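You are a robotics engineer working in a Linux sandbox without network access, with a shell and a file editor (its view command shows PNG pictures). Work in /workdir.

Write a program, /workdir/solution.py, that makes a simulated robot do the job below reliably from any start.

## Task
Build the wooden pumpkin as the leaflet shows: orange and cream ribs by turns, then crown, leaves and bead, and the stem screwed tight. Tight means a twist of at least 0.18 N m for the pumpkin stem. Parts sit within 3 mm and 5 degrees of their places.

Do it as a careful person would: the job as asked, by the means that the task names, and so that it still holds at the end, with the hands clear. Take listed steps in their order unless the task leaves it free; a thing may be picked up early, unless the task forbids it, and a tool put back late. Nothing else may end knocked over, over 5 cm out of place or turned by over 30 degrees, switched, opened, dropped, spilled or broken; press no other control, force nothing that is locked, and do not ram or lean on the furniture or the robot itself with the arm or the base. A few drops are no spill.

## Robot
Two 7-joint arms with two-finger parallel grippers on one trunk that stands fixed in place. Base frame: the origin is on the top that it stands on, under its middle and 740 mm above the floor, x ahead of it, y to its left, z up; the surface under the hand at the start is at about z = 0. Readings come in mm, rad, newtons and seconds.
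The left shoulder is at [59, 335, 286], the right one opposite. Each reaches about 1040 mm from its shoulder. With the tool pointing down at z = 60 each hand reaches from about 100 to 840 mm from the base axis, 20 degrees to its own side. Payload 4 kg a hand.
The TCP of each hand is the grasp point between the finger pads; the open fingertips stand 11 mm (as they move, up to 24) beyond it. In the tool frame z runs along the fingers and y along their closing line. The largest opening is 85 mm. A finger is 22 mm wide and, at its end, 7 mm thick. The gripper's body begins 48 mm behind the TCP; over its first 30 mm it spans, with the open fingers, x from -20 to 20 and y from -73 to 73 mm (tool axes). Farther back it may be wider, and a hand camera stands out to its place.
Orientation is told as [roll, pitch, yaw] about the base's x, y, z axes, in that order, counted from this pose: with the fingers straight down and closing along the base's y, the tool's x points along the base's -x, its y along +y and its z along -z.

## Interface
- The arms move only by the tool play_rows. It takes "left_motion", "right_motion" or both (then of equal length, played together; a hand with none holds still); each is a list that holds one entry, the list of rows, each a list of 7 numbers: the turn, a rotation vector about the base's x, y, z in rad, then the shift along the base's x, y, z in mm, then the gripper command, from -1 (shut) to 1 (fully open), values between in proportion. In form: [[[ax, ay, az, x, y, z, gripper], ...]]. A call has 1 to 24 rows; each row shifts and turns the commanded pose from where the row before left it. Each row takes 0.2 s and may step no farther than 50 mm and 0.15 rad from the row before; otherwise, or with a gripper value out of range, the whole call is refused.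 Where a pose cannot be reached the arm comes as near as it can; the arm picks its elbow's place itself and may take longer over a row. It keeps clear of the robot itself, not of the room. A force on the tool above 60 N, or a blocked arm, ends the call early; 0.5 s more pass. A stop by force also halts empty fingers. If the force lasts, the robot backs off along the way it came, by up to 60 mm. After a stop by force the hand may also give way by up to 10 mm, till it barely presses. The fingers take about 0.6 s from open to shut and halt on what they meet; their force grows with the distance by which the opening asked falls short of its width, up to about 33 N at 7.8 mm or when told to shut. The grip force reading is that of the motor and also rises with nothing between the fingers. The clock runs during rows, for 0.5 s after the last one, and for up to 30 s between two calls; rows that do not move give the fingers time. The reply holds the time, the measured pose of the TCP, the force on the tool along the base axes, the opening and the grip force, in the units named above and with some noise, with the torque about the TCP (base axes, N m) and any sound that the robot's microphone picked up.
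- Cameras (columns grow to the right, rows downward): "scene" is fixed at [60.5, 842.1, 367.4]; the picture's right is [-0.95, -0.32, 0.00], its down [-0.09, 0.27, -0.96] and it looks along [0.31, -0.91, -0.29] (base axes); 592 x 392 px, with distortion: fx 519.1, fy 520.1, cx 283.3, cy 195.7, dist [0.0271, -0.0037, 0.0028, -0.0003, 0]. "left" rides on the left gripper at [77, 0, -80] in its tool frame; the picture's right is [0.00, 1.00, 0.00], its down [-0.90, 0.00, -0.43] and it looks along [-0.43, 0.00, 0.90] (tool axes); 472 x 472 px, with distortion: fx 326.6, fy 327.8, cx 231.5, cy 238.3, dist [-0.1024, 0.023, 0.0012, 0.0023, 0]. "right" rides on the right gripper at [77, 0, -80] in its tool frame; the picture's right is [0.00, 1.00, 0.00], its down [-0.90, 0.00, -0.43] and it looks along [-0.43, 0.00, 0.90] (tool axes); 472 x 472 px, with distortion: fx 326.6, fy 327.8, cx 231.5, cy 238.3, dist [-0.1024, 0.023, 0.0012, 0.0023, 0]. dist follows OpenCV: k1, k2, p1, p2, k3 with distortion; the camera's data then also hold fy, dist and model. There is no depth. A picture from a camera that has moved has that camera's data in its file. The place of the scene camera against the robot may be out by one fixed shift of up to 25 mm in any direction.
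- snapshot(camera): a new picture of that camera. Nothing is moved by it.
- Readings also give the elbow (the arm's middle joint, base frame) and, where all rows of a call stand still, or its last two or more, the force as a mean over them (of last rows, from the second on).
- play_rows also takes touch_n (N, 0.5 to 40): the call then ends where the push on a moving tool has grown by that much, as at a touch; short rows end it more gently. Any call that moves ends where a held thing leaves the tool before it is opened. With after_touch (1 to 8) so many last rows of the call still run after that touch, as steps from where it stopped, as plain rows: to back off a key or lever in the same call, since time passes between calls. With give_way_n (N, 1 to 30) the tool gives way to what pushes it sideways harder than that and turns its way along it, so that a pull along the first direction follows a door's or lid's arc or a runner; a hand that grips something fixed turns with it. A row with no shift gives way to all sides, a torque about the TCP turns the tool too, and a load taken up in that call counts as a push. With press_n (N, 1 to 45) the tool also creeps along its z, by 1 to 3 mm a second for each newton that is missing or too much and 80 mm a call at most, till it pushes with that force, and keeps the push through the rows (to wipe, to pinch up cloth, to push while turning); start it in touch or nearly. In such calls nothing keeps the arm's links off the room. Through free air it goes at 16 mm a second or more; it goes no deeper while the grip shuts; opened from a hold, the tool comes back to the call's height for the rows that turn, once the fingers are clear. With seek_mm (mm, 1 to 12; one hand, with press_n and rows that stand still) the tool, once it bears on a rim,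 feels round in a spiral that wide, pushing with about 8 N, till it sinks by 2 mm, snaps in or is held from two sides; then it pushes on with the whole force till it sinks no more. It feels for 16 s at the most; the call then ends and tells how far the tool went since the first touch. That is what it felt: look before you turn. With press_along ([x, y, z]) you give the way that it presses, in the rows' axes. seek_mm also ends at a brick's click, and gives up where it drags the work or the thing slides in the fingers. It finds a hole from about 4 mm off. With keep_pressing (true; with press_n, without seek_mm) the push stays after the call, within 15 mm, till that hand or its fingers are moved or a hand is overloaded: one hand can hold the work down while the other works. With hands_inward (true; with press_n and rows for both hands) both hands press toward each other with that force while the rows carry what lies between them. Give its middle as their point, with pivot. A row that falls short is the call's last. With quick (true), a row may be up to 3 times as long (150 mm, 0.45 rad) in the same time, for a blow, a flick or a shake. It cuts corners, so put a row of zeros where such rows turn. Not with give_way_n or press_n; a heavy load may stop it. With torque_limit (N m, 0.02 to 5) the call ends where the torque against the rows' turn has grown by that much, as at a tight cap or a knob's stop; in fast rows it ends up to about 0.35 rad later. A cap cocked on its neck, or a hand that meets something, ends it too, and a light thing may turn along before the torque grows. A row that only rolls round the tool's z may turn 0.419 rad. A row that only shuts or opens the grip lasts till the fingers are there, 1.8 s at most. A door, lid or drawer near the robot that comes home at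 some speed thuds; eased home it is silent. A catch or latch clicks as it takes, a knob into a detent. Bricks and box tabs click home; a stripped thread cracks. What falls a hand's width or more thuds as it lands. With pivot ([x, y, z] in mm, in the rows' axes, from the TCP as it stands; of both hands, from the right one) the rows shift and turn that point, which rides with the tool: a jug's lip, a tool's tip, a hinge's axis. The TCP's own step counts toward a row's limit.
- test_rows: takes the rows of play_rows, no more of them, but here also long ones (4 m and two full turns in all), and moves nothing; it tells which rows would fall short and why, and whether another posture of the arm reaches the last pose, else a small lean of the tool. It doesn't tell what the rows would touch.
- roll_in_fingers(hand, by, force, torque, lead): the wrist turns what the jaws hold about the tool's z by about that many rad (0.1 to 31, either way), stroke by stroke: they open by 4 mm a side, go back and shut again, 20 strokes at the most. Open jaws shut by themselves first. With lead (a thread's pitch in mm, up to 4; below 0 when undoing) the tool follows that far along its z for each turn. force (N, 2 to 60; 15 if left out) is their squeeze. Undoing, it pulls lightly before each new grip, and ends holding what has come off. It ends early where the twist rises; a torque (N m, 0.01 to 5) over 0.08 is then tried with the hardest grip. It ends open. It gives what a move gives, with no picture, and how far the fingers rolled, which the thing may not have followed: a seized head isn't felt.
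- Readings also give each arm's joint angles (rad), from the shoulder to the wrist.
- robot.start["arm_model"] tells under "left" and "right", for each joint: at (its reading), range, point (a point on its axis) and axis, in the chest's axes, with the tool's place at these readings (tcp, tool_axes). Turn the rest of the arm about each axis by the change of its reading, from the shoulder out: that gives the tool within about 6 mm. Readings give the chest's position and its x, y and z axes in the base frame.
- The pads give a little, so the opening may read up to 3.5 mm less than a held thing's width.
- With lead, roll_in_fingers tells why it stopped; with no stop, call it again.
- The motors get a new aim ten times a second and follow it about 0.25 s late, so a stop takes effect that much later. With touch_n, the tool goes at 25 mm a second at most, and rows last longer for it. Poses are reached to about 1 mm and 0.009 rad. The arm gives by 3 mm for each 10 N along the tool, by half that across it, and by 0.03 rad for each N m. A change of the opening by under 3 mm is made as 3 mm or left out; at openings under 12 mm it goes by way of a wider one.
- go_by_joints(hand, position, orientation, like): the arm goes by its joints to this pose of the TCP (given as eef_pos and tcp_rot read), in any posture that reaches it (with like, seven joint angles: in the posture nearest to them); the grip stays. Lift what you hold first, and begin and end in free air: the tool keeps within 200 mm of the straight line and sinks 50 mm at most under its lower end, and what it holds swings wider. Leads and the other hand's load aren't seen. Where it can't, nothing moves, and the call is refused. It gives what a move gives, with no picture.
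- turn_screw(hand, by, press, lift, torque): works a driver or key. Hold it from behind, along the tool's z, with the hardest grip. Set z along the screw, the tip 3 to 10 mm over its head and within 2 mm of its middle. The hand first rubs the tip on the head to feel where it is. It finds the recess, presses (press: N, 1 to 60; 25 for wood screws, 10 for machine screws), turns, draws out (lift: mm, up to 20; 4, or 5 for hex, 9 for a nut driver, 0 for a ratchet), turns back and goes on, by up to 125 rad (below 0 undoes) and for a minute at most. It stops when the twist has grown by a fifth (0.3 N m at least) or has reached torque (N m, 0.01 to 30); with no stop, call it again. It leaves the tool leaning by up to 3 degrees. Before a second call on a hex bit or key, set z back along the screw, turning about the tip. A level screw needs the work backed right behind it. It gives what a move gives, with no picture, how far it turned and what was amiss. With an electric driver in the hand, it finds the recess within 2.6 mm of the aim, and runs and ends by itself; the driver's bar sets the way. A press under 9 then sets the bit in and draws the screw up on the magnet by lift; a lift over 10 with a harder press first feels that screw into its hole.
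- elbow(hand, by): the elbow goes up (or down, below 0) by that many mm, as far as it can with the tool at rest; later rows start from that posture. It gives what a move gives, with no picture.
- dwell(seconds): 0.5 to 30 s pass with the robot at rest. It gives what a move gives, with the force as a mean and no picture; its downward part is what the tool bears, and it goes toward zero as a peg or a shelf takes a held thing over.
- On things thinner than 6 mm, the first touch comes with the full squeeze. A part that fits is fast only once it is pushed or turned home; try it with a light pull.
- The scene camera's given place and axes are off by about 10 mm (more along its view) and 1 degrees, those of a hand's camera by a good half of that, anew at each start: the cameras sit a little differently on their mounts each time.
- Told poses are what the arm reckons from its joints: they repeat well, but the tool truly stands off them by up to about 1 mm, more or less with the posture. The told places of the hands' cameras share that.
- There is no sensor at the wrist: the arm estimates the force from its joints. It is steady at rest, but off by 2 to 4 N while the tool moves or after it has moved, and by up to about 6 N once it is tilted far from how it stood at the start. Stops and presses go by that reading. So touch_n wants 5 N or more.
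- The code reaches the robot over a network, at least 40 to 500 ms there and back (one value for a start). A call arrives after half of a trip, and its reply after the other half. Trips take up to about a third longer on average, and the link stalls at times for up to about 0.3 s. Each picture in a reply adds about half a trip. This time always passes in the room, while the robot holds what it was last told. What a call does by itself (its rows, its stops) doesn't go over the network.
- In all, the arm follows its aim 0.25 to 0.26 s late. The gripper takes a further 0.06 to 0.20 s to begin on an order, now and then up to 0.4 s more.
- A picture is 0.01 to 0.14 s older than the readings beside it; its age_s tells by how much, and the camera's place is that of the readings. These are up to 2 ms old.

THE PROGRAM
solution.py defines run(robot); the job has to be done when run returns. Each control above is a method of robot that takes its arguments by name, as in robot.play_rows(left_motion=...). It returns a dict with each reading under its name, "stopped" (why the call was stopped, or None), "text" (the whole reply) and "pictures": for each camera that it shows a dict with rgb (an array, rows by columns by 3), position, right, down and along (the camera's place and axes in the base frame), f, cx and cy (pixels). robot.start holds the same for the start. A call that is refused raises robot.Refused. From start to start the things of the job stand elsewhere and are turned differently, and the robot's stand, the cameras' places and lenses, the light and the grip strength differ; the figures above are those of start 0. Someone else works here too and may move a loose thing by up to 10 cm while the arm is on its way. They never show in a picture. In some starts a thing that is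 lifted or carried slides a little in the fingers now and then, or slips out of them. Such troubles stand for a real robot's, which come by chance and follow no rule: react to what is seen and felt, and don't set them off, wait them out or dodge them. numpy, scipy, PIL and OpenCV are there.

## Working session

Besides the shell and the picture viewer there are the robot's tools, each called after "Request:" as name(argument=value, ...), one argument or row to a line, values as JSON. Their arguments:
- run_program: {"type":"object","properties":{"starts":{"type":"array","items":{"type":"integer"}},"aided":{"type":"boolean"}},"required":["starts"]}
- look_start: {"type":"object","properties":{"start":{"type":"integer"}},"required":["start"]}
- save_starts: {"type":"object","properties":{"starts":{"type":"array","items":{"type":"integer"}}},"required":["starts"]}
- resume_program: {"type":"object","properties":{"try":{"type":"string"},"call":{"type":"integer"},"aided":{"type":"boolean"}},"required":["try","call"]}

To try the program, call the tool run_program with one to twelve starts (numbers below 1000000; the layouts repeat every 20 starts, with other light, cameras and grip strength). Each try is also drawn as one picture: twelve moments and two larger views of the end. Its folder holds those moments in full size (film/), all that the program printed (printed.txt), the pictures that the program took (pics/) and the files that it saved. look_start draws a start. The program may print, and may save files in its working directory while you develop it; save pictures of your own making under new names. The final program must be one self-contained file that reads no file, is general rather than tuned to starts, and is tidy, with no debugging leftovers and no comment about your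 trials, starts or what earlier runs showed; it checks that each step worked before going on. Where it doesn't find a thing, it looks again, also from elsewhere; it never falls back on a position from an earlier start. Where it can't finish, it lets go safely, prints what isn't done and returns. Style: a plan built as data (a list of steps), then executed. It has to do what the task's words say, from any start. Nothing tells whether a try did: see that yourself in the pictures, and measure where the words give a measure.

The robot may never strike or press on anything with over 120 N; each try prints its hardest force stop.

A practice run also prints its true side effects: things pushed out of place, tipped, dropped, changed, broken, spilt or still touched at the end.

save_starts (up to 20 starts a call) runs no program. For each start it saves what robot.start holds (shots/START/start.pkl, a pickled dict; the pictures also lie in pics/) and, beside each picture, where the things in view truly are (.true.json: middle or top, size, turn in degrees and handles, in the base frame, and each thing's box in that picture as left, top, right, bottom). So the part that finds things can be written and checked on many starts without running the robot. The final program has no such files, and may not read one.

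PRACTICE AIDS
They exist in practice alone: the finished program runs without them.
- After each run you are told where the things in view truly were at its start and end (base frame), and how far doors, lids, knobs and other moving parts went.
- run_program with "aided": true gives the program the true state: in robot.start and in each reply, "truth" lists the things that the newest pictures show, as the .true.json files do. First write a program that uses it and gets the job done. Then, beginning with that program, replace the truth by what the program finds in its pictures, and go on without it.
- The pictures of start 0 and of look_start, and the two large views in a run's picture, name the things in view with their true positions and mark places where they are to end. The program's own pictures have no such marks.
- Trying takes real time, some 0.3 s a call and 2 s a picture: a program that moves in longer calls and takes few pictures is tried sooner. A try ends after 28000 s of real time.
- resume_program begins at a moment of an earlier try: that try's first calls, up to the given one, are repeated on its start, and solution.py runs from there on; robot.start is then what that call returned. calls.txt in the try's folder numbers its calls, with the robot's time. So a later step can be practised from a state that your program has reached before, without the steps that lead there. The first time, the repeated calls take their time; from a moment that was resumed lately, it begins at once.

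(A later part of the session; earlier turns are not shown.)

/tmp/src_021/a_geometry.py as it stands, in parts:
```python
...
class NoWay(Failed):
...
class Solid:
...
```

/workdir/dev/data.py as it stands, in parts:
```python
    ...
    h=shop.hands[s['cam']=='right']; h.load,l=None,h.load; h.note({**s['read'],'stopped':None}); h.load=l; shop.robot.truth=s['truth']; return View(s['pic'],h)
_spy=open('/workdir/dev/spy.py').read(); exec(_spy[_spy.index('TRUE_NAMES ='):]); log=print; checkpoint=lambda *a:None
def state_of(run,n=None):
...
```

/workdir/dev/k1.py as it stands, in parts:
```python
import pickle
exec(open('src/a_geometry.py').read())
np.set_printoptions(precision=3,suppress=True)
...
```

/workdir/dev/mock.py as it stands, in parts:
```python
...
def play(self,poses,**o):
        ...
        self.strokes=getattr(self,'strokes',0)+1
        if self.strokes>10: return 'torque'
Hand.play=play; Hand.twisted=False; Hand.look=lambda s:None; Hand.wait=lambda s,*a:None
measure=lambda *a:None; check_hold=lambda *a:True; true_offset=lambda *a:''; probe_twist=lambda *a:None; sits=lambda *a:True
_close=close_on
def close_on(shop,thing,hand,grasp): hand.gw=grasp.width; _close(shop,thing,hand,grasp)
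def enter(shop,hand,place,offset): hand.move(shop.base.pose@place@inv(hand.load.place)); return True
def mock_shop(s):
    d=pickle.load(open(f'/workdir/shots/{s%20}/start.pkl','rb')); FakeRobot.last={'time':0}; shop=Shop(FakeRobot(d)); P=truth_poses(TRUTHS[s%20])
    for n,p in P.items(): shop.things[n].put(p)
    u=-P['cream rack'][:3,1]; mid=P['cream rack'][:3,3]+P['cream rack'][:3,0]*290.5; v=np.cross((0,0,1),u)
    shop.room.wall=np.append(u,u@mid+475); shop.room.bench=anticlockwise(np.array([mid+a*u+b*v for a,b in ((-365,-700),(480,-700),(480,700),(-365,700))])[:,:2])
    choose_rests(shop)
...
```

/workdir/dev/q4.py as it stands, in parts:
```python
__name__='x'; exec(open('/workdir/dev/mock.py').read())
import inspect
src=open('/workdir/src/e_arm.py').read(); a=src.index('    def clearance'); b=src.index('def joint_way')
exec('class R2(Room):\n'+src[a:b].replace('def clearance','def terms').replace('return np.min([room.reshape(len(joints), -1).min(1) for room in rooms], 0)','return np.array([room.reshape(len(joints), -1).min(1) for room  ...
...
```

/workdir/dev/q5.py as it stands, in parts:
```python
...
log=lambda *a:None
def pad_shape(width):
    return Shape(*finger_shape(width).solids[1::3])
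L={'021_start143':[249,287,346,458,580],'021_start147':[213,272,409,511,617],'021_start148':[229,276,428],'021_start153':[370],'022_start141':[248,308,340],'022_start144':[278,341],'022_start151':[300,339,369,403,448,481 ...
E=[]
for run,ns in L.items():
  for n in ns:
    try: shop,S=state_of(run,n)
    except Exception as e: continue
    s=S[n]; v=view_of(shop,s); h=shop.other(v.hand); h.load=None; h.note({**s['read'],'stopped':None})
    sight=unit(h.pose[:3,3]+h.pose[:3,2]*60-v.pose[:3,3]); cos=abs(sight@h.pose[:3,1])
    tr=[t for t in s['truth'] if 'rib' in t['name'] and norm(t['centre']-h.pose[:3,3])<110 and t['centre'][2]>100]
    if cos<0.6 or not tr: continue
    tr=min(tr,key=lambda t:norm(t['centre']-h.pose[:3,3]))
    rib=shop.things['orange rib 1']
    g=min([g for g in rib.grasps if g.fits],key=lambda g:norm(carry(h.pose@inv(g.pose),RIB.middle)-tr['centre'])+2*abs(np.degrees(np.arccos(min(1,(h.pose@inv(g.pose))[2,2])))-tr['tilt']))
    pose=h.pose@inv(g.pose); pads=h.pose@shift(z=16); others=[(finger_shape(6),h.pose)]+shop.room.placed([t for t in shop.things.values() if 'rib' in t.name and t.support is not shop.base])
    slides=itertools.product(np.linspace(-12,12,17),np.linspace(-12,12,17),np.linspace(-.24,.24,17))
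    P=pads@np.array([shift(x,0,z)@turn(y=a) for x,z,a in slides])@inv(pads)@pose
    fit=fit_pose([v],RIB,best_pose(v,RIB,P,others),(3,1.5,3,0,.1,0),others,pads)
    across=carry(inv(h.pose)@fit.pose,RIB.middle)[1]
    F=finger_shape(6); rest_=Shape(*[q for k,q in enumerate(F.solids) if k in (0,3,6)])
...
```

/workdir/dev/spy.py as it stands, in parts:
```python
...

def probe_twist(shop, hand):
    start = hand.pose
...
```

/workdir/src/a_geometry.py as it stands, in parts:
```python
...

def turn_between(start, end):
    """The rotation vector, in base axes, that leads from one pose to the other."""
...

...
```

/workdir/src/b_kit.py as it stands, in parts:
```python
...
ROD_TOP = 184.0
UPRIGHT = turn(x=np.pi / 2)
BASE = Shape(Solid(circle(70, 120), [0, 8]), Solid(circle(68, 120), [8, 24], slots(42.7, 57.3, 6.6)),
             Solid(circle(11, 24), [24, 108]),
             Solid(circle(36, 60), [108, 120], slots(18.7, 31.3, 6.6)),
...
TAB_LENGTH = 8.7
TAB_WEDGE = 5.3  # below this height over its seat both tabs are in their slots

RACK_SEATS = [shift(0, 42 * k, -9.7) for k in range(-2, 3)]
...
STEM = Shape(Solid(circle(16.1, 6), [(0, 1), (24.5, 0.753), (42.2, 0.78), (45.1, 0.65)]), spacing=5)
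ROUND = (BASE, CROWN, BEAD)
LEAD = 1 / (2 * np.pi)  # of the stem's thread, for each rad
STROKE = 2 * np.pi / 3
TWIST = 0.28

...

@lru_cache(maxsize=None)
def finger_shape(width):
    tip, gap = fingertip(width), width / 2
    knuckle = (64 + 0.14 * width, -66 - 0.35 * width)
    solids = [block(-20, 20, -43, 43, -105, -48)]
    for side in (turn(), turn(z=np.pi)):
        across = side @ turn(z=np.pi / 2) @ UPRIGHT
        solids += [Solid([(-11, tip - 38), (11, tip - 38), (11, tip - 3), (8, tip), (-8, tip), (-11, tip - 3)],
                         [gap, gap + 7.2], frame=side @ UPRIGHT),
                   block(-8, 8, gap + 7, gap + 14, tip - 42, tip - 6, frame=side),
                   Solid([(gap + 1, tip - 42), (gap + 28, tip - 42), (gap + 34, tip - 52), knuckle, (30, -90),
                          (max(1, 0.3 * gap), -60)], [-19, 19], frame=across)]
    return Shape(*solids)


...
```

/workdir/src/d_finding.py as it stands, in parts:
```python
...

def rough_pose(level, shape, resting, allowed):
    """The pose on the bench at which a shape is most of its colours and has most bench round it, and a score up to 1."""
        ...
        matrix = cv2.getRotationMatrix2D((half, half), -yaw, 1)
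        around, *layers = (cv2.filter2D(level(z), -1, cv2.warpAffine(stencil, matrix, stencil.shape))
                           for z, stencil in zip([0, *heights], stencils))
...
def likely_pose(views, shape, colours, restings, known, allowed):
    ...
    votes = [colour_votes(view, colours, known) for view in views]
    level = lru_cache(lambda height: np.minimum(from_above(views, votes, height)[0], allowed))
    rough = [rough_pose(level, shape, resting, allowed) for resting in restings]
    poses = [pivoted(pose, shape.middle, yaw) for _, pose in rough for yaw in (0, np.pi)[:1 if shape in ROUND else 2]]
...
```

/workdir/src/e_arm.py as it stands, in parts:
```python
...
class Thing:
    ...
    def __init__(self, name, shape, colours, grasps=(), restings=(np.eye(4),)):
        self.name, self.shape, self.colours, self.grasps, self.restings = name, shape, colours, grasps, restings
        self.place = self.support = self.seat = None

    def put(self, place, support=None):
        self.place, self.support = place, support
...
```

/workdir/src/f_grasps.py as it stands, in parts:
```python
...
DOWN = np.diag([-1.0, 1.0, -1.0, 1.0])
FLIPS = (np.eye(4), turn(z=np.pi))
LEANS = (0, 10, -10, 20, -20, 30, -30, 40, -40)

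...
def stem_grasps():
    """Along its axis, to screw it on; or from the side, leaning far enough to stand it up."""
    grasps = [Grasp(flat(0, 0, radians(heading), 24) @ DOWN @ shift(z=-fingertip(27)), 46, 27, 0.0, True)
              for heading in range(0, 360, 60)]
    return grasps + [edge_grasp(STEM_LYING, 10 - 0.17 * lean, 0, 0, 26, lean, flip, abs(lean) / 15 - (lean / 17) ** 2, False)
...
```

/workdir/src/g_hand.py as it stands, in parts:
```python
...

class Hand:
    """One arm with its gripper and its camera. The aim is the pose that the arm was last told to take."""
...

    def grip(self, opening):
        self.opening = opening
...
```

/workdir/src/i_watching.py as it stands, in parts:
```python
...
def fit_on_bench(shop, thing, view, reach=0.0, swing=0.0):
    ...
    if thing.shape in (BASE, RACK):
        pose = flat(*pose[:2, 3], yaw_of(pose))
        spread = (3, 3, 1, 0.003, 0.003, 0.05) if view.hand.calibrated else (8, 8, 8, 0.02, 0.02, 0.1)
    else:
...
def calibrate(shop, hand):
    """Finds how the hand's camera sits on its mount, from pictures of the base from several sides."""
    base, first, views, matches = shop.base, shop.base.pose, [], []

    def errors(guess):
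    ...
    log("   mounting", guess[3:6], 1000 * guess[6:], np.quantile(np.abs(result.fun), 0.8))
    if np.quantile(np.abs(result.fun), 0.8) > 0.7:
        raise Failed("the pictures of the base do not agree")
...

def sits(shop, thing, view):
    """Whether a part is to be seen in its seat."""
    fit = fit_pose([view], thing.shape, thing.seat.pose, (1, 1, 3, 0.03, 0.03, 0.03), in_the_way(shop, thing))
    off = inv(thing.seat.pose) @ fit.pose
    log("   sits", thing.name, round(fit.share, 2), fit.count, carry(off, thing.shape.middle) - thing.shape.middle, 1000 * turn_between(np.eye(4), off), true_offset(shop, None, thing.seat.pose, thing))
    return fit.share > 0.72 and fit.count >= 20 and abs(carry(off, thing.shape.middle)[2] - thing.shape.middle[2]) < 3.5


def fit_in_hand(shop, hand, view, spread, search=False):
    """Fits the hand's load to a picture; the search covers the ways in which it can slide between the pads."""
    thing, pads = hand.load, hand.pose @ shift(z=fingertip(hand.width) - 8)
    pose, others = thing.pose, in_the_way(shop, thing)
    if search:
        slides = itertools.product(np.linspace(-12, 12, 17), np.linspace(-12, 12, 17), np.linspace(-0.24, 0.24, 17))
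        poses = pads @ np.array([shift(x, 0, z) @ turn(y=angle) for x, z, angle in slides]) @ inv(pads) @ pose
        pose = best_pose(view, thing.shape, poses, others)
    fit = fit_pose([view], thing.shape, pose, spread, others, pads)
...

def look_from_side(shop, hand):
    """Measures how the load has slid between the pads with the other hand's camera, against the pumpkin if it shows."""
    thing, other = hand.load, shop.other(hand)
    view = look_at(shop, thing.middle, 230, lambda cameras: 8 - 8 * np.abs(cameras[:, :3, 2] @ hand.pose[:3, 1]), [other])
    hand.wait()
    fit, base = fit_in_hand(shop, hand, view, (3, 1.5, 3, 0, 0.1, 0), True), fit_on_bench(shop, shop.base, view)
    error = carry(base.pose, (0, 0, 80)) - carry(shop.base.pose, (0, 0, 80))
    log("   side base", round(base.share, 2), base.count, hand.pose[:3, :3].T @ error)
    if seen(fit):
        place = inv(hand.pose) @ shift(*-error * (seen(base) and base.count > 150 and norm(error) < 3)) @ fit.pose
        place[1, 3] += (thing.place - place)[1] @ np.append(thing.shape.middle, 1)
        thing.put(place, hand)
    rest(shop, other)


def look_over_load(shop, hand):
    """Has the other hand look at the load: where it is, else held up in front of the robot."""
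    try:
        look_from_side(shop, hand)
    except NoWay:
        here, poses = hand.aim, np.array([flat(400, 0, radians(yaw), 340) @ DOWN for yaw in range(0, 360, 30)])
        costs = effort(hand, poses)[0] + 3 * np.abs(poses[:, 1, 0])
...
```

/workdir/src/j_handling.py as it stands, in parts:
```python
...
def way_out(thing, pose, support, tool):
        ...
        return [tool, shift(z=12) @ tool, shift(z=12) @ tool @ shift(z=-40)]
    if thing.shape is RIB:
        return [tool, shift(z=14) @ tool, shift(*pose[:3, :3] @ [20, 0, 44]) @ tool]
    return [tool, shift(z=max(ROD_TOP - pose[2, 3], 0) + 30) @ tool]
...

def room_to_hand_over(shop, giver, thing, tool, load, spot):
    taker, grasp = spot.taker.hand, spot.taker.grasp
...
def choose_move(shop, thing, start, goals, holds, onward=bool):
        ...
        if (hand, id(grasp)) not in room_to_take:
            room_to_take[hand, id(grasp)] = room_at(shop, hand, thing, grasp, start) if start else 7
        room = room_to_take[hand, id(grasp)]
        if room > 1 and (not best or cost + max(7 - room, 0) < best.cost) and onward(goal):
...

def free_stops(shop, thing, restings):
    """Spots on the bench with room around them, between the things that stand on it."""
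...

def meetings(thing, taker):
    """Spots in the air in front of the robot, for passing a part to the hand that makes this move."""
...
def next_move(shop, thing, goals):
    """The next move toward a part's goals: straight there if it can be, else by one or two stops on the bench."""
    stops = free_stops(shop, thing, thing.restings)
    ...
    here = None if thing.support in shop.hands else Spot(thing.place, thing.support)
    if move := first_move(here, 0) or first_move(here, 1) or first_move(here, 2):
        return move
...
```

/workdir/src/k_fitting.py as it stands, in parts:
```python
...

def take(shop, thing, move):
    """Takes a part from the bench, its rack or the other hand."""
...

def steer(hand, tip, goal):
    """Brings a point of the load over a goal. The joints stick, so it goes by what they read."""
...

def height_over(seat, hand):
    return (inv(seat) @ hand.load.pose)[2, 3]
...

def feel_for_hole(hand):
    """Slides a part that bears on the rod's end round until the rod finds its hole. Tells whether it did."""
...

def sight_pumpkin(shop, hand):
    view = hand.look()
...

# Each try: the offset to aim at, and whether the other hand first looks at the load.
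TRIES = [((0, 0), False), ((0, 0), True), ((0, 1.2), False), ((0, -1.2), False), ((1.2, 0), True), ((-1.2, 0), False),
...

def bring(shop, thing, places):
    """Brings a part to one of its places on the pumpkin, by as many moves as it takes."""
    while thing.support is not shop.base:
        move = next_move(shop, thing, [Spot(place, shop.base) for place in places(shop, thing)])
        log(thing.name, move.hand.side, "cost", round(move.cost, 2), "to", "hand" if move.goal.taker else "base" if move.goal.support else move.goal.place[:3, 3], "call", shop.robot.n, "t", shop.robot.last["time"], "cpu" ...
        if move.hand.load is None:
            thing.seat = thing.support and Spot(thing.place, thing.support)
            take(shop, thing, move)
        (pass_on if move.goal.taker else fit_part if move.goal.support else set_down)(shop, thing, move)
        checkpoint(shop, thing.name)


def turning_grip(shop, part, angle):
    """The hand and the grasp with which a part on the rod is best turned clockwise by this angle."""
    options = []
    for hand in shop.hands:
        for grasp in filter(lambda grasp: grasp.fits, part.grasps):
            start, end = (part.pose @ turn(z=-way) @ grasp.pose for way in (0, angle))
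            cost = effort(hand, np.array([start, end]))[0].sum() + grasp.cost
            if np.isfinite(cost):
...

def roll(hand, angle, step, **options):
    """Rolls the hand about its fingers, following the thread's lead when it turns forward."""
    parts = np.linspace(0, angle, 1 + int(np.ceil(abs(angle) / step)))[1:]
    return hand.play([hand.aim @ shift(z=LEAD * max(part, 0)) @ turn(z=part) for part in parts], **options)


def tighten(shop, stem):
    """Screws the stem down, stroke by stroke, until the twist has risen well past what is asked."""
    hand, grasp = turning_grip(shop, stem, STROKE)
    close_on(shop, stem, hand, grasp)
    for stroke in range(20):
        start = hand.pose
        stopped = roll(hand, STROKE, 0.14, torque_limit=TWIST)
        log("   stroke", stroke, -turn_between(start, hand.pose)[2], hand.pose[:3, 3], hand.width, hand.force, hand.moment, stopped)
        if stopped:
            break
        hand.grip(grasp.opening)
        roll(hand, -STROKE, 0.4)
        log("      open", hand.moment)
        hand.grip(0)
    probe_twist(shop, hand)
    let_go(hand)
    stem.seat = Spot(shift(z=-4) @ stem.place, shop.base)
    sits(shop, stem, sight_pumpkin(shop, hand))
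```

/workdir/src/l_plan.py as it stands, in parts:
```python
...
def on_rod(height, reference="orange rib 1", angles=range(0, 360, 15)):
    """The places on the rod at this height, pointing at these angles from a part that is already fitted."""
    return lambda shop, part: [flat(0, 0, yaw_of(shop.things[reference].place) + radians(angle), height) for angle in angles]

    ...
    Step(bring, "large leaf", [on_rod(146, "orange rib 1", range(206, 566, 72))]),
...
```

View /tmp/a.png

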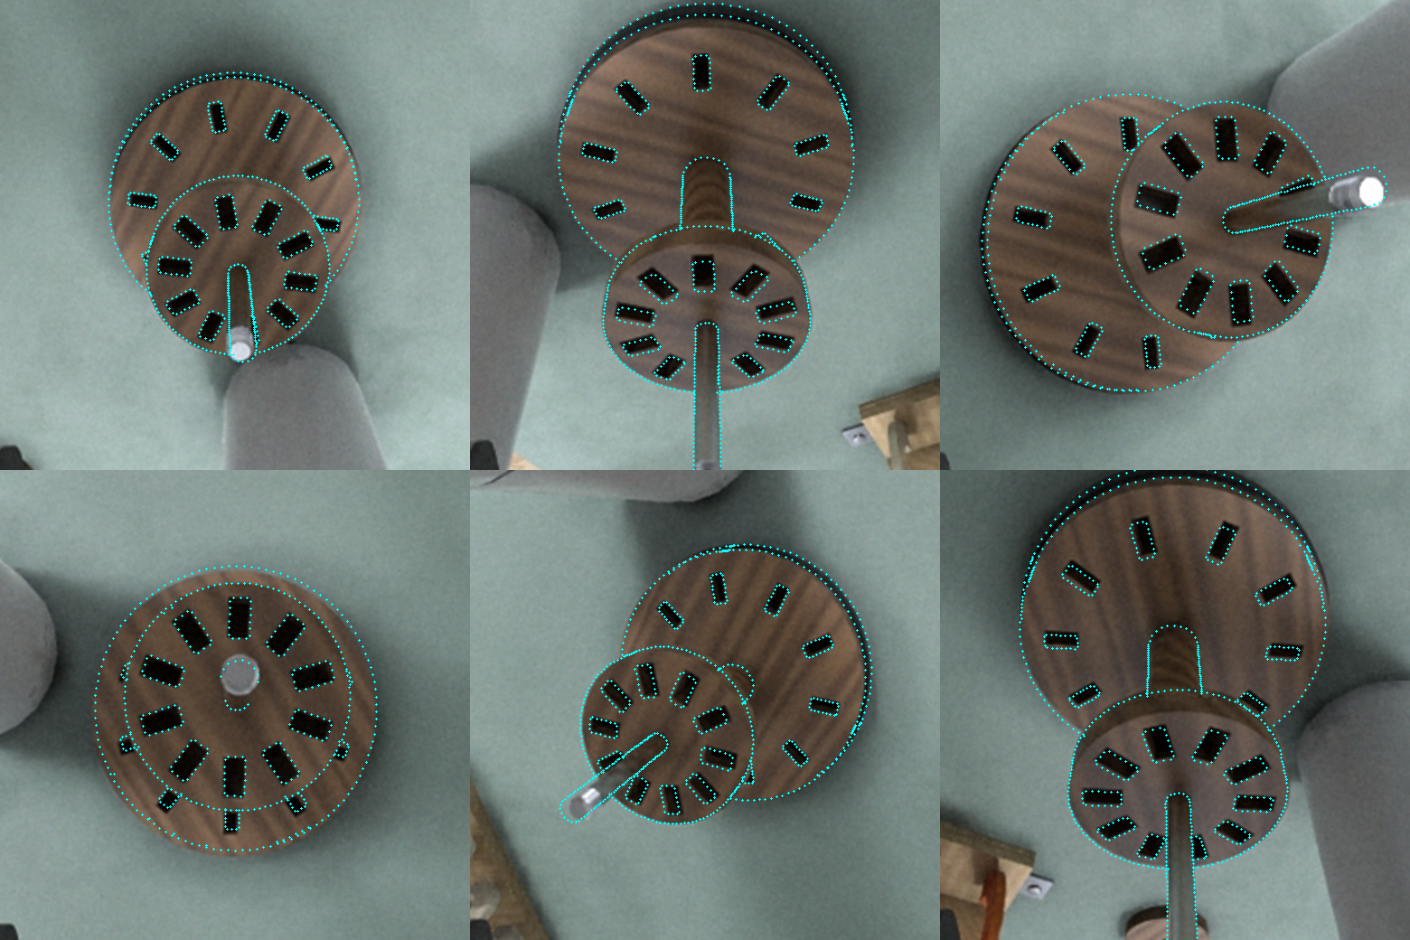

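```bash
cd /workdir && python - <<'E'
import re,glob
for f in sorted(glob.glob('/workdir/runs/02[12]_*/log.txt')):
    first=False; out=[]
    for l in open(f):
        if l.startswith('   gripped'): first=True
        m=re.match(r'   hold ([a-z ]+?)( \d)? (\d\.\d+) (\d+) \[(.*?)\] \[(.*?)\] width \S+ TRUE \[(.*?)\] tilt (\d+) \(mine (\S+)\)',l)
        if m and first:
            first=False; ch=[float(x) for x in m[5].split()]; t=[float(x) for x in m[7].split()]; tot=[round(a+b,1) for a,b in zip(ch,t)]
            if max(map(abs,tot))>2.8 or abs(int(m[8])-float(m[9]))>1.6: out.append(f"{m[1][:6]} {tot} tilt {m[8]}/{m[9]} sh {m[3]}")
    print(f[-11:-8],out)
E
```

```text
140 []
142 ['large  [-6.8, 1.1, 1.6] tilt 0/2.2 sh 0.36']
143 []
147 ['orange [-1.6, -0.8, 12.5] tilt 1/0.4 sh 0.83']
148 ['cream  [2.1, 0.4, -6.5] tilt 0/0.4 sh 0.85']
153 []
141 []
144 ['cream  [2.5, 0.4, 9.9] tilt 1/0.1 sh 0.82']
151 ['cream  [-0.7, 0.0, 1.5] tilt 2/0.1 sh 0.93', 'large  [2.7, 5.0, 0.1] tilt 1/0.6 sh 0.41', 'small  [-1.0, -3.6, 1.0] tilt 0/0.6 sh 0.6']
152 ['orange [-4.5, -1.6, 1.6] tilt 41/39.9 sh 0.96', 'cream  [-4.8, 1.4, 2.9] tilt 4/0.6 sh 0.87', 'cream  [-2.1, 1.3, 3.3] tilt 2/0.4 sh 0.93', 'crown [2.9, 0.0, 5.1] tilt 2/1.4 sh 0.94']
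154 []
155 ['orange [-0.6, 0.2, 8.5] tilt 1/0.2 sh 0.88']
156 []
158 []
160 ['large  [-10.4, 4.1, 2.2] tilt 1/1.3 sh 0.25']
163 []
167 []
168 []
```

```bash
cd /workdir && python - <<'E'
import pickle,numpy as np
for run in '021_start142 021_start153 022_start141 022_start151 022_start154 022_start156 022_start158 022_start160 022_start167'.split():
    S=pickle.load(open(f'/workdir/runs/{run}/shots.pkl','rb')); ST=pickle.load(open(f'/workdir/runs/{run}/states.pkl','rb'))
    st=ST[max(ST)]['things']; out=[]; last=None
    for s in S:
        T={t['name']:t for t in s['truth'] or []}
        if 'large leaf' in T and 'pumpkin base' in T and T['large leaf']['centre'][2]>140 and T['large leaf']['centre'][2]<156:
            ribs=[t for t in s['truth'] if t['name']=='orange rib' and t['centre'][2]>75]
            e=((T['large leaf']['yaw']-T['pumpkin base']['yaw']-206+18)%36)-18
            sm=T.get('small leaf'); e2=None
            if sm and 150<sm['centre'][2]<164: e2=(int(((sm['yaw']-T['pumpkin base']['yaw']-337+18)%36)-18),sm['tilt'])
            cur=((int(e),T['large leaf']['tilt']),e2,'b' if 'wooden bead' in T and 160<T['wooden bead']['centre'][2]<175 else '', T['pumpkin stem']['centre'][2] if 'pumpkin stem' in T and 190<T['pumpkin stem']['centre'][2]<206 else '')
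            if cur!=last: out.append(cur); last=cur
    print(run[-3:],' '.join(str(o).replace(' ','').replace("''","").replace('None','') for o in out)[:420])
E
```

```text
142 ((-1,0),,,) ((-1,0),(-2,8),,) ((-1,0),(-2,0),'b',) ((-1,0),(-2,0),,) ((-1,0),(-2,0),'b',) ((-1,0),(-2,0),'b',203.0) ((-2,0),(-2,0),'b',199.0)
153 ((0,0),,,) ((0,0),(-4,9),,) ((0,0),,,) ((0,0),(-4,9),,) ((-1,0),(-4,0),'b',) ((-1,0),,,) ((-1,0),(-4,0),'b',) ((-1,0),(-4,0),'b',203.0) ((-1,0),(-4,0),'b',198.0)
141 ((-1,0),,,) ((-1,0),(0,8),,) ((-1,0),,,) ((-1,0),(0,8),,) ((-1,0),(0,0),'b',) ((-1,0),,,) ((-1,0),(0,0),'b',) ((-1,0),(0,0),'b',203.0)
151 ((0,0),,,) ((0,0),(0,9),,)
154 ((0,0),,,) ((0,0),(0,2),,) ((0,0),(0,0),'b',) ((0,0),(-1,0),'b',) ((1,0),(-1,0),'b',203.0) ((0,0),(-1,0),'b',198.0) ((0,0),(-2,0),'b',198.0) ((0,0),(-1,0),'b',198.0)
156 ((0,0),,,) ((0,0),(-1,6),,) ((0,0),(-1,0),'b',) ((1,0),(-1,0),'b',) ((0,0),(-1,0),'b',) ((1,0),(-1,0),'b',) ((0,0),(-2,0),'b',) ((7,6),,'b',)
158 ((1,0),,,) ((1,0),(0,9),,)
160 ((0,0),,,) ((-1,0),(-1,1),,) ((-1,0),(-1,0),'b',) ((-1,0),(-1,0),'b',203.0) ((0,0),(0,0),'b',198.0) ((0,0),(-1,0),'b',198.0) ((-1,0),(-1,0),'b',198.0) ((0,0),(0,0),'b',198.0)
167 ((0,0),,,) ((0,0),(0,8),,) ((0,0),(0,0),'b',) ((0,0),(0,0),'b',203.0) ((0,0),(-1,0),'b',198.0) ((0,0),(0,0),'b',198.0) ((0,0),(-1,0),'b',198.0) ((0,0),(0,0),'b',198.0) ((-1,0),(-1,0),'b',198.0) ((-1,0),(-2,0),'b',198.0) ((-1,0),(-1,0),'b',198.0)
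```

```bash
cd /workdir && cp -r src /tmp/src_022 && python - <<'E'
import re
def sub(f,a,b,n=1):
    s=open('src/'+f).read(); assert s.count(a)>=1,(f,a); open('src/'+f,'w').write(s.replace(a,b) if n==0 else s.replace(a,b,n))
# kit
sub('b_kit.py','''TAB_WEDGE = 5.3  # below this height over its seat both tabs are in their slots
''','''RIB_BAND = np.array([88.2, 0, 85.5])
''')
sub('b_kit.py','''LEAD = 1 / (2 * np.pi)  # of the stem's thread, for each rad
STROKE = 2 * np.pi / 3
''','''FLATS = np.pi / 3  # from one face of the stem to the next
STROKE = 2 * FLATS
''')
sub('b_kit.py','''@lru_cache(maxsize=None)
def finger_shape(width):
    tip, gap = fingertip(width), width / 2
    knuckle = (64 + 0.14 * width, -66 - 0.35 * width)
    solids = [block(-20, 20, -43, 43, -105, -48)]
    for side in (turn(), turn(z=np.pi)):
        across = side @ turn(z=np.pi / 2) @ UPRIGHT
        solids += [Solid([(-11, tip - 38), (11, tip - 38), (11, tip - 3), (8, tip), (-8, tip), (-11, tip - 3)],
                         [gap, gap + 7.2], frame=side @ UPRIGHT),
                   block(-8, 8, gap + 7, gap + 14, tip - 42, tip - 6, frame=side),
                   Solid([(gap + 1, tip - 42), (gap + 28, tip - 42), (gap + 34, tip - 52), knuckle, (30, -90),
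                          (max(1, 0.3 * gap), -60)], [-19, 19], frame=across)]
    return Shape(*solids)
''','''def pad_shape(width):
    tip, gap = fingertip(width), width / 2
    outline = [(-11, tip - 38), (11, tip - 38), (11, tip - 3), (8, tip), (-8, tip), (-11, tip - 3)]
    return Shape(*(Solid(outline, [gap, gap + 7.2], frame=side @ UPRIGHT) for side in FLIPS))


def knuckle_shape(width):
    tip, gap = fingertip(width), width / 2
    outline = [(gap + 1, tip - 42), (gap + 28, tip - 42), (gap + 34, tip - 52), (64 + 0.14 * width, -66 - 0.35 * width),
               (30, -90), (max(1, 0.3 * gap), -60)]
    return Shape(block(-20, 20, -43, 43, -105, -48),
                 *(Solid(outline, [-19, 19], frame=side @ turn(z=np.pi / 2) @ UPRIGHT) for side in FLIPS))


@lru_cache(maxsize=None)
def finger_shape(width):
    tip, gap = fingertip(width), width / 2
    return Shape(*pad_shape(width).solids, *knuckle_shape(width).solids,
                 *(block(-8, 8, gap + 7, gap + 14, tip - 42, tip - 6, frame=side) for side in FLIPS))
''')
sub('b_kit.py','''UPRIGHT = turn(x=np.pi / 2)
''','''UPRIGHT = turn(x=np.pi / 2)
FLIPS = (np.eye(4), turn(z=np.pi))
''')
sub('f_grasps.py','''FLIPS = (np.eye(4), turn(z=np.pi))
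''','')
sub('f_grasps.py','''@ DOWN @ shift(z=-fingertip(27)), 46, 27, 0.0, True)
              for heading in range(0, 360, 60)]''','''@ DOWN @ shift(z=-fingertip(23)), 44, 23, 0.0, True)
              for heading in range(30, 360, 60)]''')
sub('e_arm.py','''        self.place = self.support = self.seat = None
''','''        self.place = self.support = self.seat = None
        self.misses = 0
''')
# hand
sub('g_hand.py','''    def grip(self, opening):''','''    def press(self, poses, force, **options):
        """Goes through these poses while it pushes down, and takes the push off again."""
        stopped = self.play(poses, press_n=force, press_along=[0, 0, -1], **options)
        self.aim = self.pose if stopped else shift(z=-GIVE * force) @ self.pose
        self.play([self.pose])

    def grip(self, opening):''')
sub('g_hand.py','''class Hand:''','''GIVE = 0.3  # how far the arm yields to each newton


class Hand:''')
# watching
sub('i_watching.py','''    base, first, views, matches = shop.base, shop.base.pose, [], []
''','''    base, first, views, matches = shop.base, level(shop.base.pose), [], []
''')
sub('i_watching.py','''        pose = flat(*pose[:2, 3], yaw_of(pose))
''','''        pose = level(pose)
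''')
sub('a_geometry.py','''def turn_between(start, end):''','''def level(pose):
    """The pose as it would be upright on the bench."""
    return flat(*pose[:2, 3], yaw_of(pose))


def turn_between(start, end):''')
sub('d_finding.py','def rough_pose(level, shape','def rough_pose(layer, shape')
sub('d_finding.py','cv2.filter2D(level(z)','cv2.filter2D(layer(z)')
sub('d_finding.py','    level = lru_cache','    layer = lru_cache')
sub('d_finding.py','rough_pose(level, shape, resting, allowed) for','rough_pose(layer, shape, resting, allowed) for')
sub('i_watching.py','0.8) > 0.7:','0.8) > 1.2:')
s=open('src/i_watching.py').read()
a=s.index('def sits('); b=s.index('def fit_in_hand')
s=s[:a]+'''def sits(shop, thing, view):
    """Whether a part is to be seen in its seat. A leaf may droop and be turned there; its turn is noted."""
    loose, seat = thing.shape in LEAVES, thing.seat.pose
    spread = (1, 1, 3, 0.04, 0.2, 0.1) if loose else (1, 1, 3, 0.03, 0.03, 0.03)
    fits = [fit_pose([view], thing.shape, seat @ turn(y=droop), spread, in_the_way(shop, thing), seat if loose else None)
            for droop in (0, 0.14)[:1 + loose]]
    fit = max(fits, key=lambda fit: fit.share)
    off = inv(seat) @ fit.pose
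    log("   sits", thing.name, round(fit.share, 2), fit.count, carry(off, thing.shape.middle) - thing.shape.middle, 1000 * turn_between(np.eye(4), off), true_offset(shop, None, thing.seat.pose, thing))
    if loose:
        thing.put(thing.seat.place @ turn(z=yaw_of(off)), thing.seat.support)
    point = np.zeros(3) if loose else thing.shape.middle
    return fit.share > 0.72 and fit.count >= 20 and abs((carry(off, point) - point)[2]) < 3.5


'''+s[b:]
a=s.index('def look_from_side('); b=s.index('def look_over_load')
s=s[:a]+'''def look_from_side(shop, hand):
    """Measures with the other hand's camera how the load has slid, against the pads in the same picture."""
    def face_on(cameras):
        facing = np.abs(cameras[:, :3, 2] @ hand.pose[:3, 1])
        return np.where(facing > 0.72, 8 - 8 * facing, np.inf)

    thing, other = hand.load, shop.other(hand)
    view = look_at(shop, thing.middle, 230, face_on, [other])
    hand.wait()
    fit = fit_in_hand(shop, hand, view, (3, 1.5, 3, 0, 0.1, 0), True)
    tool = hand.pose @ shift(y=hand.pose[:3, 1] @ (carry(fit.pose, thing.shape.middle) - thing.middle))
    pads = fit_pose([view], pad_shape(hand.width), tool, (2, 0, 2, 0, 0, 0),
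                    [(thing.shape, fit.pose), (knuckle_shape(hand.width), tool)], tool)
    log("   side pads", round(pads.share, 2), pads.count, (inv(hand.pose) @ pads.pose)[:3, 3])
    rest(shop, other)
    if not seen(fit):
        raise NoWay(f"the {thing.name} is not to be seen from the side")
    thing.put(inv(pads.pose if pads.share > 0.5 and pads.count > 15 else tool) @ fit.pose, hand)


'''+s[b:]
open('src/i_watching.py','w').write(s)
sub('b_kit.py','ROUND = (BASE, CROWN, BEAD)','ROUND, LEAVES = (BASE, CROWN, BEAD), (LARGE_LEAF, SMALL_LEAF)')
E
cat > /tmp/ed.py <<'E'
def sub(f,a,b,n=1):
    s=open('/workdir/src/'+f).read(); assert s.count(a)>=1,(f,a); open('/workdir/src/'+f,'w').write(s.replace(a,b) if n==0 else s.replace(a,b,n))
def between(f,a,b,new):
    s=open('/workdir/src/'+f).read(); i=s.index(a); j=len(s) if b is None else s.index(b,i+1); open('/workdir/src/'+f,'w').write(s[:i]+new+s[j:])
E
cp /tmp/ed.py dev/ed.py; python - <<'E'
exec(open('/workdir/dev/ed.py').read())
# handling
sub('j_handling.py','''            room_to_take[hand, id(grasp)] = room_at(shop, hand, thing, grasp, start) if start else 7
''','''            room_to_take[hand, id(grasp)] = room_for_taking(shop, hand, thing, grasp, start)
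''')
sub('j_handling.py','''def room_to_hand_over(''','''def room_for_taking(shop, hand, thing, grasp, start):
    """The same for taking it; each grasp that has missed it where it lies asks for more."""
    if start is None:
        return 7
    return room_at(shop, hand, thing, grasp, start) - 4 * thing.misses * (start.place is thing.pose)


def room_to_hand_over(''')
between('j_handling.py','def free_stops','def meetings','''def crowding(shop, thing, points):
    """How bad each of these points on the bench is for a part: near other things, or far from the robot's front."""
    obstacles = shop.room.placed(family(shop, thing)) + shop.room.fixed
    room = shop.room.distance(points, obstacles, 200) - norm(thing.shape.high - thing.shape.middle)
    return np.maximum(130 - room, 0) / 30 + norm(points[:, :2] - (380, 0), axis=1) / 200, room


def free_stops(shop, thing, restings):
    """Spots on the bench with room around them, between the things that stand on it."""
    standing = [other.middle for other in shop.things.values() if other.support is None and other.place is not None]
    hull = cv2.convexHull(np.float32([point[:2] for point in standing + [hand.arm.shoulder for hand in shop.hands]]))
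    points = np.array([(x, y, 5.0) for x in range(-100, 700, 50) for y in range(-600, 601, 50)
                       if cv2.pointPolygonTest(hull, (x, y), False) > 0])
    costs, room = crowding(shop, thing, points)
    return [Spot(flat(*points[k, :2], radians(yaw)) @ resting, cost=costs[k])
            for k in np.argsort(costs)[:25] if room[k] > 25 for yaw in range(0, 360, 30) for resting in restings]


''')
sub('j_handling.py','''    """The next move toward a part's goals: straight there if it can be, else by one or two stops on the bench."""''','''    """The next move toward a part's goals, or None: straight there if it can be, else by stops on the bench."""''')
between('j_handling.py','    if move := first_move(here, 0)',None,'''    return first_move(here, 0) or first_move(here, 1) or first_move(here, 2)


def pressing_grasps(thing):
    """Shut fingertips on top of a part, leaning in all ways."""
    spot = carry(thing.pose, RIB_BAND if thing.shape is RIB else thing.shape.middle)
    above = spot + np.outer(np.arange(0, 40, 0.5), (0, 0, 1))
    top = above[np.argmax(thing.shape.distance(thing.pose, above) > 0)]
    tips = carry(VIEW_TURNS, finger_shape(0).edges.point)
    return [Grasp(inv(thing.pose) @ shift(*top - points[points[:, 2] < points[:, 2].min() + 1].mean(0)) @ pose,
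                  0, 0, norm(lean) / 20, False) for pose, points, lean in zip(VIEW_TURNS, tips, VIEW_LEANS)]


def choose_drag(shop, thing):
    """The hand, the grasp and the way by which a part is best drawn along the bench into the open."""
    points, obstacles = carry(thing.pose, thing.shape.points), shop.room.placed([thing]) + shop.room.fixed
    ways = np.array([(*way, 0) for length in (35, 70, 105) for way in circle(length, 24)])
    swept = points + ways[:, None, None] * np.linspace(0.2, 1, 9)[:, None, None]
    needed = min(shop.room.distance(points, obstacles, 20).min(), 4) - 1
    ways = ways[(shop.room.distance(swept, obstacles, 20).min((1, 2)) > needed)
                & (depth_within(shop.room.bench, swept).min((1, 2)) > 40)]
    grasps, presses = pressing_grasps(thing), []
    for hand in shop.hands:
        tools, around = thing.pose @ np.array([grasp.pose for grasp in grasps]), shop.around(hand, [thing])
        for cost, grasp, tool in zip(effort(hand, tools)[0], grasps, tools):
            room = room_along(shop, hand, [tool, tool @ STAND_OFF], 0, around) if np.isfinite(cost) else 0
            if room > 1:
                presses.append((cost + grasp.cost + max(12 - room, 0) / 2, hand, grasp, tool, around, min(room - 1, 5)))
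    presses.sort(key=lambda press: press[0])
    for way in ways[np.argsort(crowding(shop, thing, thing.middle + ways)[0])]:
        for _, hand, grasp, tool, around, needed in presses[:15]:
            end = shift(*way) @ tool
            if room_along(shop, hand, [tool, end, end @ STAND_OFF], 0, around) > needed:
                return hand, grasp, way
    raise NoWay(f"no hand can get at the {thing.name}")
''')
# fitting
between('k_fitting.py','def close_on','def take(','''def approach(shop, thing, hand, grasp):
    """Brings a hand to a part, by a last look at it. Tells whether it got there."""
    hand.grip(grasp.opening)
    travel(shop, hand, thing.pose @ grasp.pose @ STAND_OFF)
    if thing.support not in shop.hands:
        measure(shop, thing.support or thing, hand.look())
    tool = thing.pose @ grasp.pose
    hand.glide(tool @ shift(z=-32))
    hand.move(tool, step=5, touch_n=9)
    return apart(hand.pose, tool) < 4.5


def close_on(shop, thing, hand, grasp):
    if arrived := approach(shop, thing, hand, grasp):
        hand.grip(0)
    log("   gripped", arrived, hand.width, grasp.width, hand.force)
    if not arrived or abs(hand.width - grasp.width) > 0.2 * grasp.width + 2:
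        hand.grip(grasp.opening)
        hand.move(hand.aim @ STAND_OFF)
        thing.misses += 1
        raise Lost(thing)
    thing.misses = 0


''')
between('k_fitting.py','def steer(','def steer_END' if 0 else 'def height_over','''def drag_out(shop, thing):
    """Draws a part that no hand can take into the open, with shut fingertips pressed on it."""
    hand, grasp, way = choose_drag(shop, thing)
    log("NOTE drag", thing.name, hand.side, round(grasp.cost, 2), way, "call", shop.robot.n)
    if approach(shop, thing, hand, grasp):
        hand.press([hand.aim] * 3 + list(pose_line([hand.aim, shift(*way) @ hand.aim], 5.5)[1:]), 7)
        thing.put(shift(*way) @ thing.pose)
    thing.misses = 0
    hand.glide(shift(z=6) @ hand.aim, shift(z=6) @ hand.aim @ STAND_OFF)
    search(shop, thing, [hand.look()])


def shift_base(shop):
    """Lifts the base by its rod and sets it down a little farther from what crowds it."""
    base = shop.base
    ways = np.array([(0, 0, 0), *((*way, 0) for way in circle(42, 24))])
    obstacles = shop.room.placed(family(shop, base)) + shop.room.fixed
    room = np.minimum(shop.room.distance(base.middle + ways, obstacles, 200), 170)
    spots = [Spot(shift(*way) @ base.pose, cost=-gain / 3) for way, gain in zip(ways, room - room[0]) if gain > 15]
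    move = choose_move(shop, base, Spot(base.place), spots, [(hand, base.grasps) for hand in shop.hands if not hand.load])
    if not move or shop.things["crown"].support is base:
        raise NoWay("there is no room round the pumpkin")
    hand = move.hand
    log("NOTE shift base", hand.side, (move.goal.pose - base.pose)[:3, 3], "call", shop.robot.n)
    close_on(shop, base, hand, move.grasp)
    end = move.goal.pose @ move.grasp.pose
    hand.move(shift(z=12) @ hand.aim, shift(z=12) @ end, end, step=4)
    base.put(move.goal.pose)
    let_go(hand)
    measure(shop, base, hand.look())


def make_room(shop, thing):
    """Does something about a part that has no way to its place."""
    here = Spot(thing.place)
    if thing.support is None and not choose_move(shop, thing, here, free_stops(shop, thing, thing.restings),
                                                 holds_of(shop, thing, here)):
        drag_out(shop, thing)
    else:
        shift_base(shop)


def steer(hand, tip, goal):
    """Brings a point of the load over a goal. The joints stick, so it goes by what they read."""
    for _ in range(3):
        error = (goal - carry(hand.load.pose, tip))[:2]
        if norm(error) < 0.35:
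            break
        hand.glide(shift(*error * (0.9 if norm(error) > 1 else 0.7)) @ hand.aim)


''')
between('k_fitting.py','def feel_for_hole','def sight_pumpkin','''def sink_rib(hand, seat):
    """Lowers a rib into its slots; if only the upper tab catches, it circles a little under a light push."""
    height = sink(hand, seat, -5)
    for radius in (1.2, 2.0):
        if 2.2 < height < TAB_LENGTH - 1.2:
            ring = [seat[:3, :3] @ (x, 0.7 * y, 0) for x, y in circle(radius, 8)]
            hand.press([shift(*way) @ hand.aim for way in ring] + [hand.aim] * 2, 9)
            height = height_over(seat, hand)
            log("      sink to wiggle", carry(inv(seat) @ hand.load.pose, RIB_TABS).ravel() - RIB_TABS.ravel(), hand.force, True)
    return abs(height) < 2.5


def sink_on_rod(hand, seat, entry):
    """Lowers a part over the rod; if it bears on the rod's end, it feels round for its hole."""
    shape = hand.load.shape
    passed = entry - (1.7 if shape is STEM else 3.3)
    if sink(hand, seat, entry - 10) > passed:
        hand.press([hand.aim] * 2, 8, seek_mm=3)
        log("      seek", height_over(seat, hand), hand.force)
    if shape is STEM or height_over(seat, hand) > passed:
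        return height_over(seat, hand) < passed
    end = 8 if shape is CROWN else -2.5
    return height_over(seat, hand) < end + 4 or sink(hand, seat, end, 12) < end + 6


''')
between('k_fitting.py','''    if thing.shape is RIB:
        height = sink''','# Each try','''    return sink_rib(hand, seat) if thing.shape is RIB else sink_on_rod(hand, seat, entry)


''')
between('k_fitting.py','def bring(','def turning_grip','''def bring(shop, thing, places):
    """Brings a part to one of its places on the pumpkin, by as many moves as it takes."""
    for _ in range(7):
        if thing.support is shop.base:
            return
        move = next_move(shop, thing, [Spot(place, shop.base) for place in places(shop, thing)])
        if move is None:
            make_room(shop, thing)
            continue
        log(thing.name, move.hand.side, "cost", round(move.cost, 2), "to", "hand" if move.goal.taker else "base" if move.goal.support else move.goal.place[:3, 3], "call", shop.robot.n, "t", shop.robot.last["time"], "cpu", round(time.process_time()))
        if move.hand.load is None:
            thing.seat = thing.support and Spot(thing.place, thing.support)
            take(shop, thing, move)
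        (pass_on if move.goal.taker else fit_part if move.goal.support else set_down)(shop, thing, move)
        checkpoint(shop, thing.name)
    raise NoWay(f"the {thing.name} gets no nearer to its place")


''')
between('k_fitting.py','def roll(',None,'''def roll(hand, angle, step, **options):
    """Rolls the hand clockwise about its fingers."""
    parts = np.linspace(0, angle, 2 + int(abs(angle) / step))[1:]
    return hand.play([hand.aim @ turn(z=part) for part in parts], **options)


def straighten(shop, leaf):
    """Turns a leaf on the rod till it points the way it should."""
    for _ in range(3):
        error = yaw_of(inv(leaf.seat.place) @ leaf.place)
        if abs(error) < radians(2.5):
            return
        hand, grasp = turning_grip(shop, leaf, error)
        log("NOTE straighten", leaf.name, np.degrees(error))
        close_on(shop, leaf, hand, grasp)
        hand.glide(leaf.seat.pose @ grasp.pose)
        leaf.put(leaf.seat.place, shop.base)
        let_go(hand)
        if not sits(shop, leaf, sight_pumpkin(shop, hand)):
            raise Lost(leaf)


def tighten(shop, stem):
    """Screws the stem down, stroke by stroke, until the twist has risen well past what is asked."""
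    hand, grasp = turning_grip(shop, stem, STROKE)
    close_on(shop, stem, hand, grasp)
    start, turned = hand.aim, 0.0

    def rolled():
        return turn_between(hand.aim, start)[2]

    def new_grip():
        hand.grip(grasp.opening)
        roll(hand, -FLATS * np.floor(rolled() / FLATS + 0.1), 0.4)
        hand.grip(0)

    for stroke in range(30):
        before = rolled()
        stopped = roll(hand, STROKE - before, 0.14, torque_limit=TWIST)
        turned += rolled() - before
        log("   stroke", stroke, round(turned, 2), hand.pose[:3, 3], hand.width, hand.force, hand.moment, bool(stopped))
        if stopped and turned > 22:
            break
        new_grip()
    probe_twist(shop, hand, new_grip, rolled, turned)
    let_go(hand)
    stem.seat = Spot(shift(z=-4) @ stem.place, shop.base)
    sits(shop, stem, sight_pumpkin(shop, hand))
''')
sub('l_plan.py','yaw_of(shop.things[reference].place)','yaw_of(shop.things[reference].seat.place)')
sub('l_plan.py','''    Step(bring, "small leaf", [on_rod(154, "large leaf", [131])]),
''','''    Step(straighten, "large leaf", []),
    Step(bring, "small leaf", [on_rod(154, "large leaf", [131])]),
    Step(straighten, "small leaf", []),
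''')
s=open('/workdir/dev/spy.py').read(); i=s.index('def probe_twist')
open('/workdir/dev/spy.py','w').write(s[:i]+'''def probe_twist(shop, hand, new_grip, rolled, turned):
    def see():
        shop.robot.snapshot(camera=hand.side); T = {t['name']: t for t in shop.robot.truth}
        return [T.get(n, {}).get('yaw') for n in ('pumpkin base', 'pumpkin stem', 'small leaf')] + [T.get('pumpkin stem', {}).get('centre')]
    first = see()
    for k in range(40):
        if rolled() > STROKE - 0.1: new_grip()
        roll(hand, 0.1, 0.051); turned += 0.1; m = hand.moment; hand.wait(0.5); now = see()
        log('      probe', round(turned, 2), m[2], hand.moment[2], hand.force, hand.width, now)
        if now[0] is not None and first[0] is not None and abs((now[0] - first[0] + 180) % 360 - 180) > 14: break
''')
s=open('/workdir/dev/mock.py').read()
s=s.replace("if self.strokes>10:","if self.strokes>11:").replace("def mock_shop(s):","search=lambda *a:None\ndef mock_shop(s):")
s=s.replace("    for n,p in P.items(): shop.things[n].put(p)\n","    for n,p in P.items(): shop.things[n].put(p)\n    if 'leaflet' not in P: c=P['cream rack']; shop.things['leaflet'].put(c@shift(290,-200)@turn(z=-np.pi/2))\n")
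s=s.replace("Hand.play=play;","Hand.press=lambda s,p,*a,**k:s.play(p); Hand.play=play;")
open('/workdir/dev/mock.py','w').write(s)
E
export OMP_NUM_THREADS=1; (timeout 560 python dev/mock.py 4 5 6 17 > /tmp/m1.txt 2>&1 & timeout 560 python dev/mock.py 9 10 18 19 > /tmp/m2.txt 2>&1; wait); cat /tmp/m1.txt /tmp/m2.txt | cut -c1-620
```

```text
4 ok 25 s sim 469 | o1L2.0 o2L1.46 o3L1.11 o4L0.8 o5L0.68 c1R1.08 c2R0.78 c3R1.16 c4R2.0 <NOTE shift base right [42.  0.  0.] call 0> c5R2.12 crownL4.04 largeL1.02 smallL5.63 beadR2.91 stemR11.65>[ 350. -100.    0.] stemR0.43
5 ok 11 s sim 461 | o1L1.38 o2L1.06 o3L1.04 o4L0.92 o5L2.59 c1L0.25 c2L0.32 c3L0.41 c4L1.36 c5L2.07 crownL0.77 largeL1.63 <NOTE drag small left 0.0 [  27.18 -101.42    0.  ] call 0> smallL2.4 beadL0.6 stemR9.27>[300. -50.   0.] stemL1.12
6 FAILED no hand can get at the bead 18 s sim 306 | o1L0.6 o2L0.76 o3R0.93 o4R0.27 o5R0.29 c1R2.89 c2R2.51 c3R2.21 c4R2.34 c5R3.19 crownR0.79 largeR7.39 smallR6.38 <MISHAP NoWay('no hand can get at the bead') call 0>
17 FAILED the left hand has no clear way 29 s sim 377 | o1L0.6 o2L0.42 o3L0.53 o4L0.84 o5L2.53 c1L0.23 c2L0.24 c3L0.35 c4L0.84 c5L1.42 crownL0.54 largeL2.95 smallR4.69 <NOTE drag bead right 0.0 [ 52.5  -90.93   0.  ] call 0> beadL1.64 stemL2.13>[ 130.56 -161.22   14.57] stemL6.24>[ 100. -150.    0.] stemL0.61 <MISHAP NoWay('the left hand has no clear way') call 0>
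9 ok 10 s sim 500 | o1L1.68 o2L1.56 o3L1.86 <NOTE shift base left [40.57 10.87  0.  ] call 0> o4L2.83 o5L3.5 c1L0.55 c2L0.56 c3L1.36 c4R4.65 c5L8.17 crownL1.72 largeL1.74 smallL5.89 beadL0.96 stemL1.52>[ 211.22 -169.44   14.57] stemR8.07>[300. -50.   0.] stemL1.43
10 ok 13 s sim 465 | o1L0.57 o2L0.4 o3L0.61 o4L0.96 o5L1.5 c1L0.26 c2L0.28 c3L0.36 c4L0.86 c5L2.91 crownL0.36 largeL3.4 <NOTE drag small right 0.0 [-52.5   90.93   0.  ] call 0> smallR2.9 beadL1.38 stemL5.06>[ 150. -150.    0.] stemL0.67
18 ok 24 s sim 501 | o1L0.57 o2L0.4 o3L0.63 o4L0.85 o5L1.79 c1L0.25 c2L0.27 c3L0.36 c4L0.93 c5L2.0 crownL0.68 largeL6.64 smallL4.36 <NOTE drag bead right 0.0 [ 35.   -60.62   0.  ] call 0> beadL1.55 stemL1.86>[ 130.56 -161.22   14.57] stemL6.11>[ 100. -150.    0.] stemL0.65
19 ok 18 s sim 559 | o1L0.8 o2L1.01 o3R1.15 o4R0.98 o5R1.01 c1R3.1 c2R2.86 c3R3.01 c4R3.1 c5R3.71 crownL2.65 <NOTE drag large right 1.0 [-90.93 -52.5    0.  ] call 0> largeL2.86 smallR11.19 beadR6.3 <NOTE drag stem right 1.0 [ 52.5  -90.93   0.  ] call 0> stemR9.05>[ 338.78 -180.56   14.57] stemR5.14>[ 300. -100.    0.] stemR1.15
```

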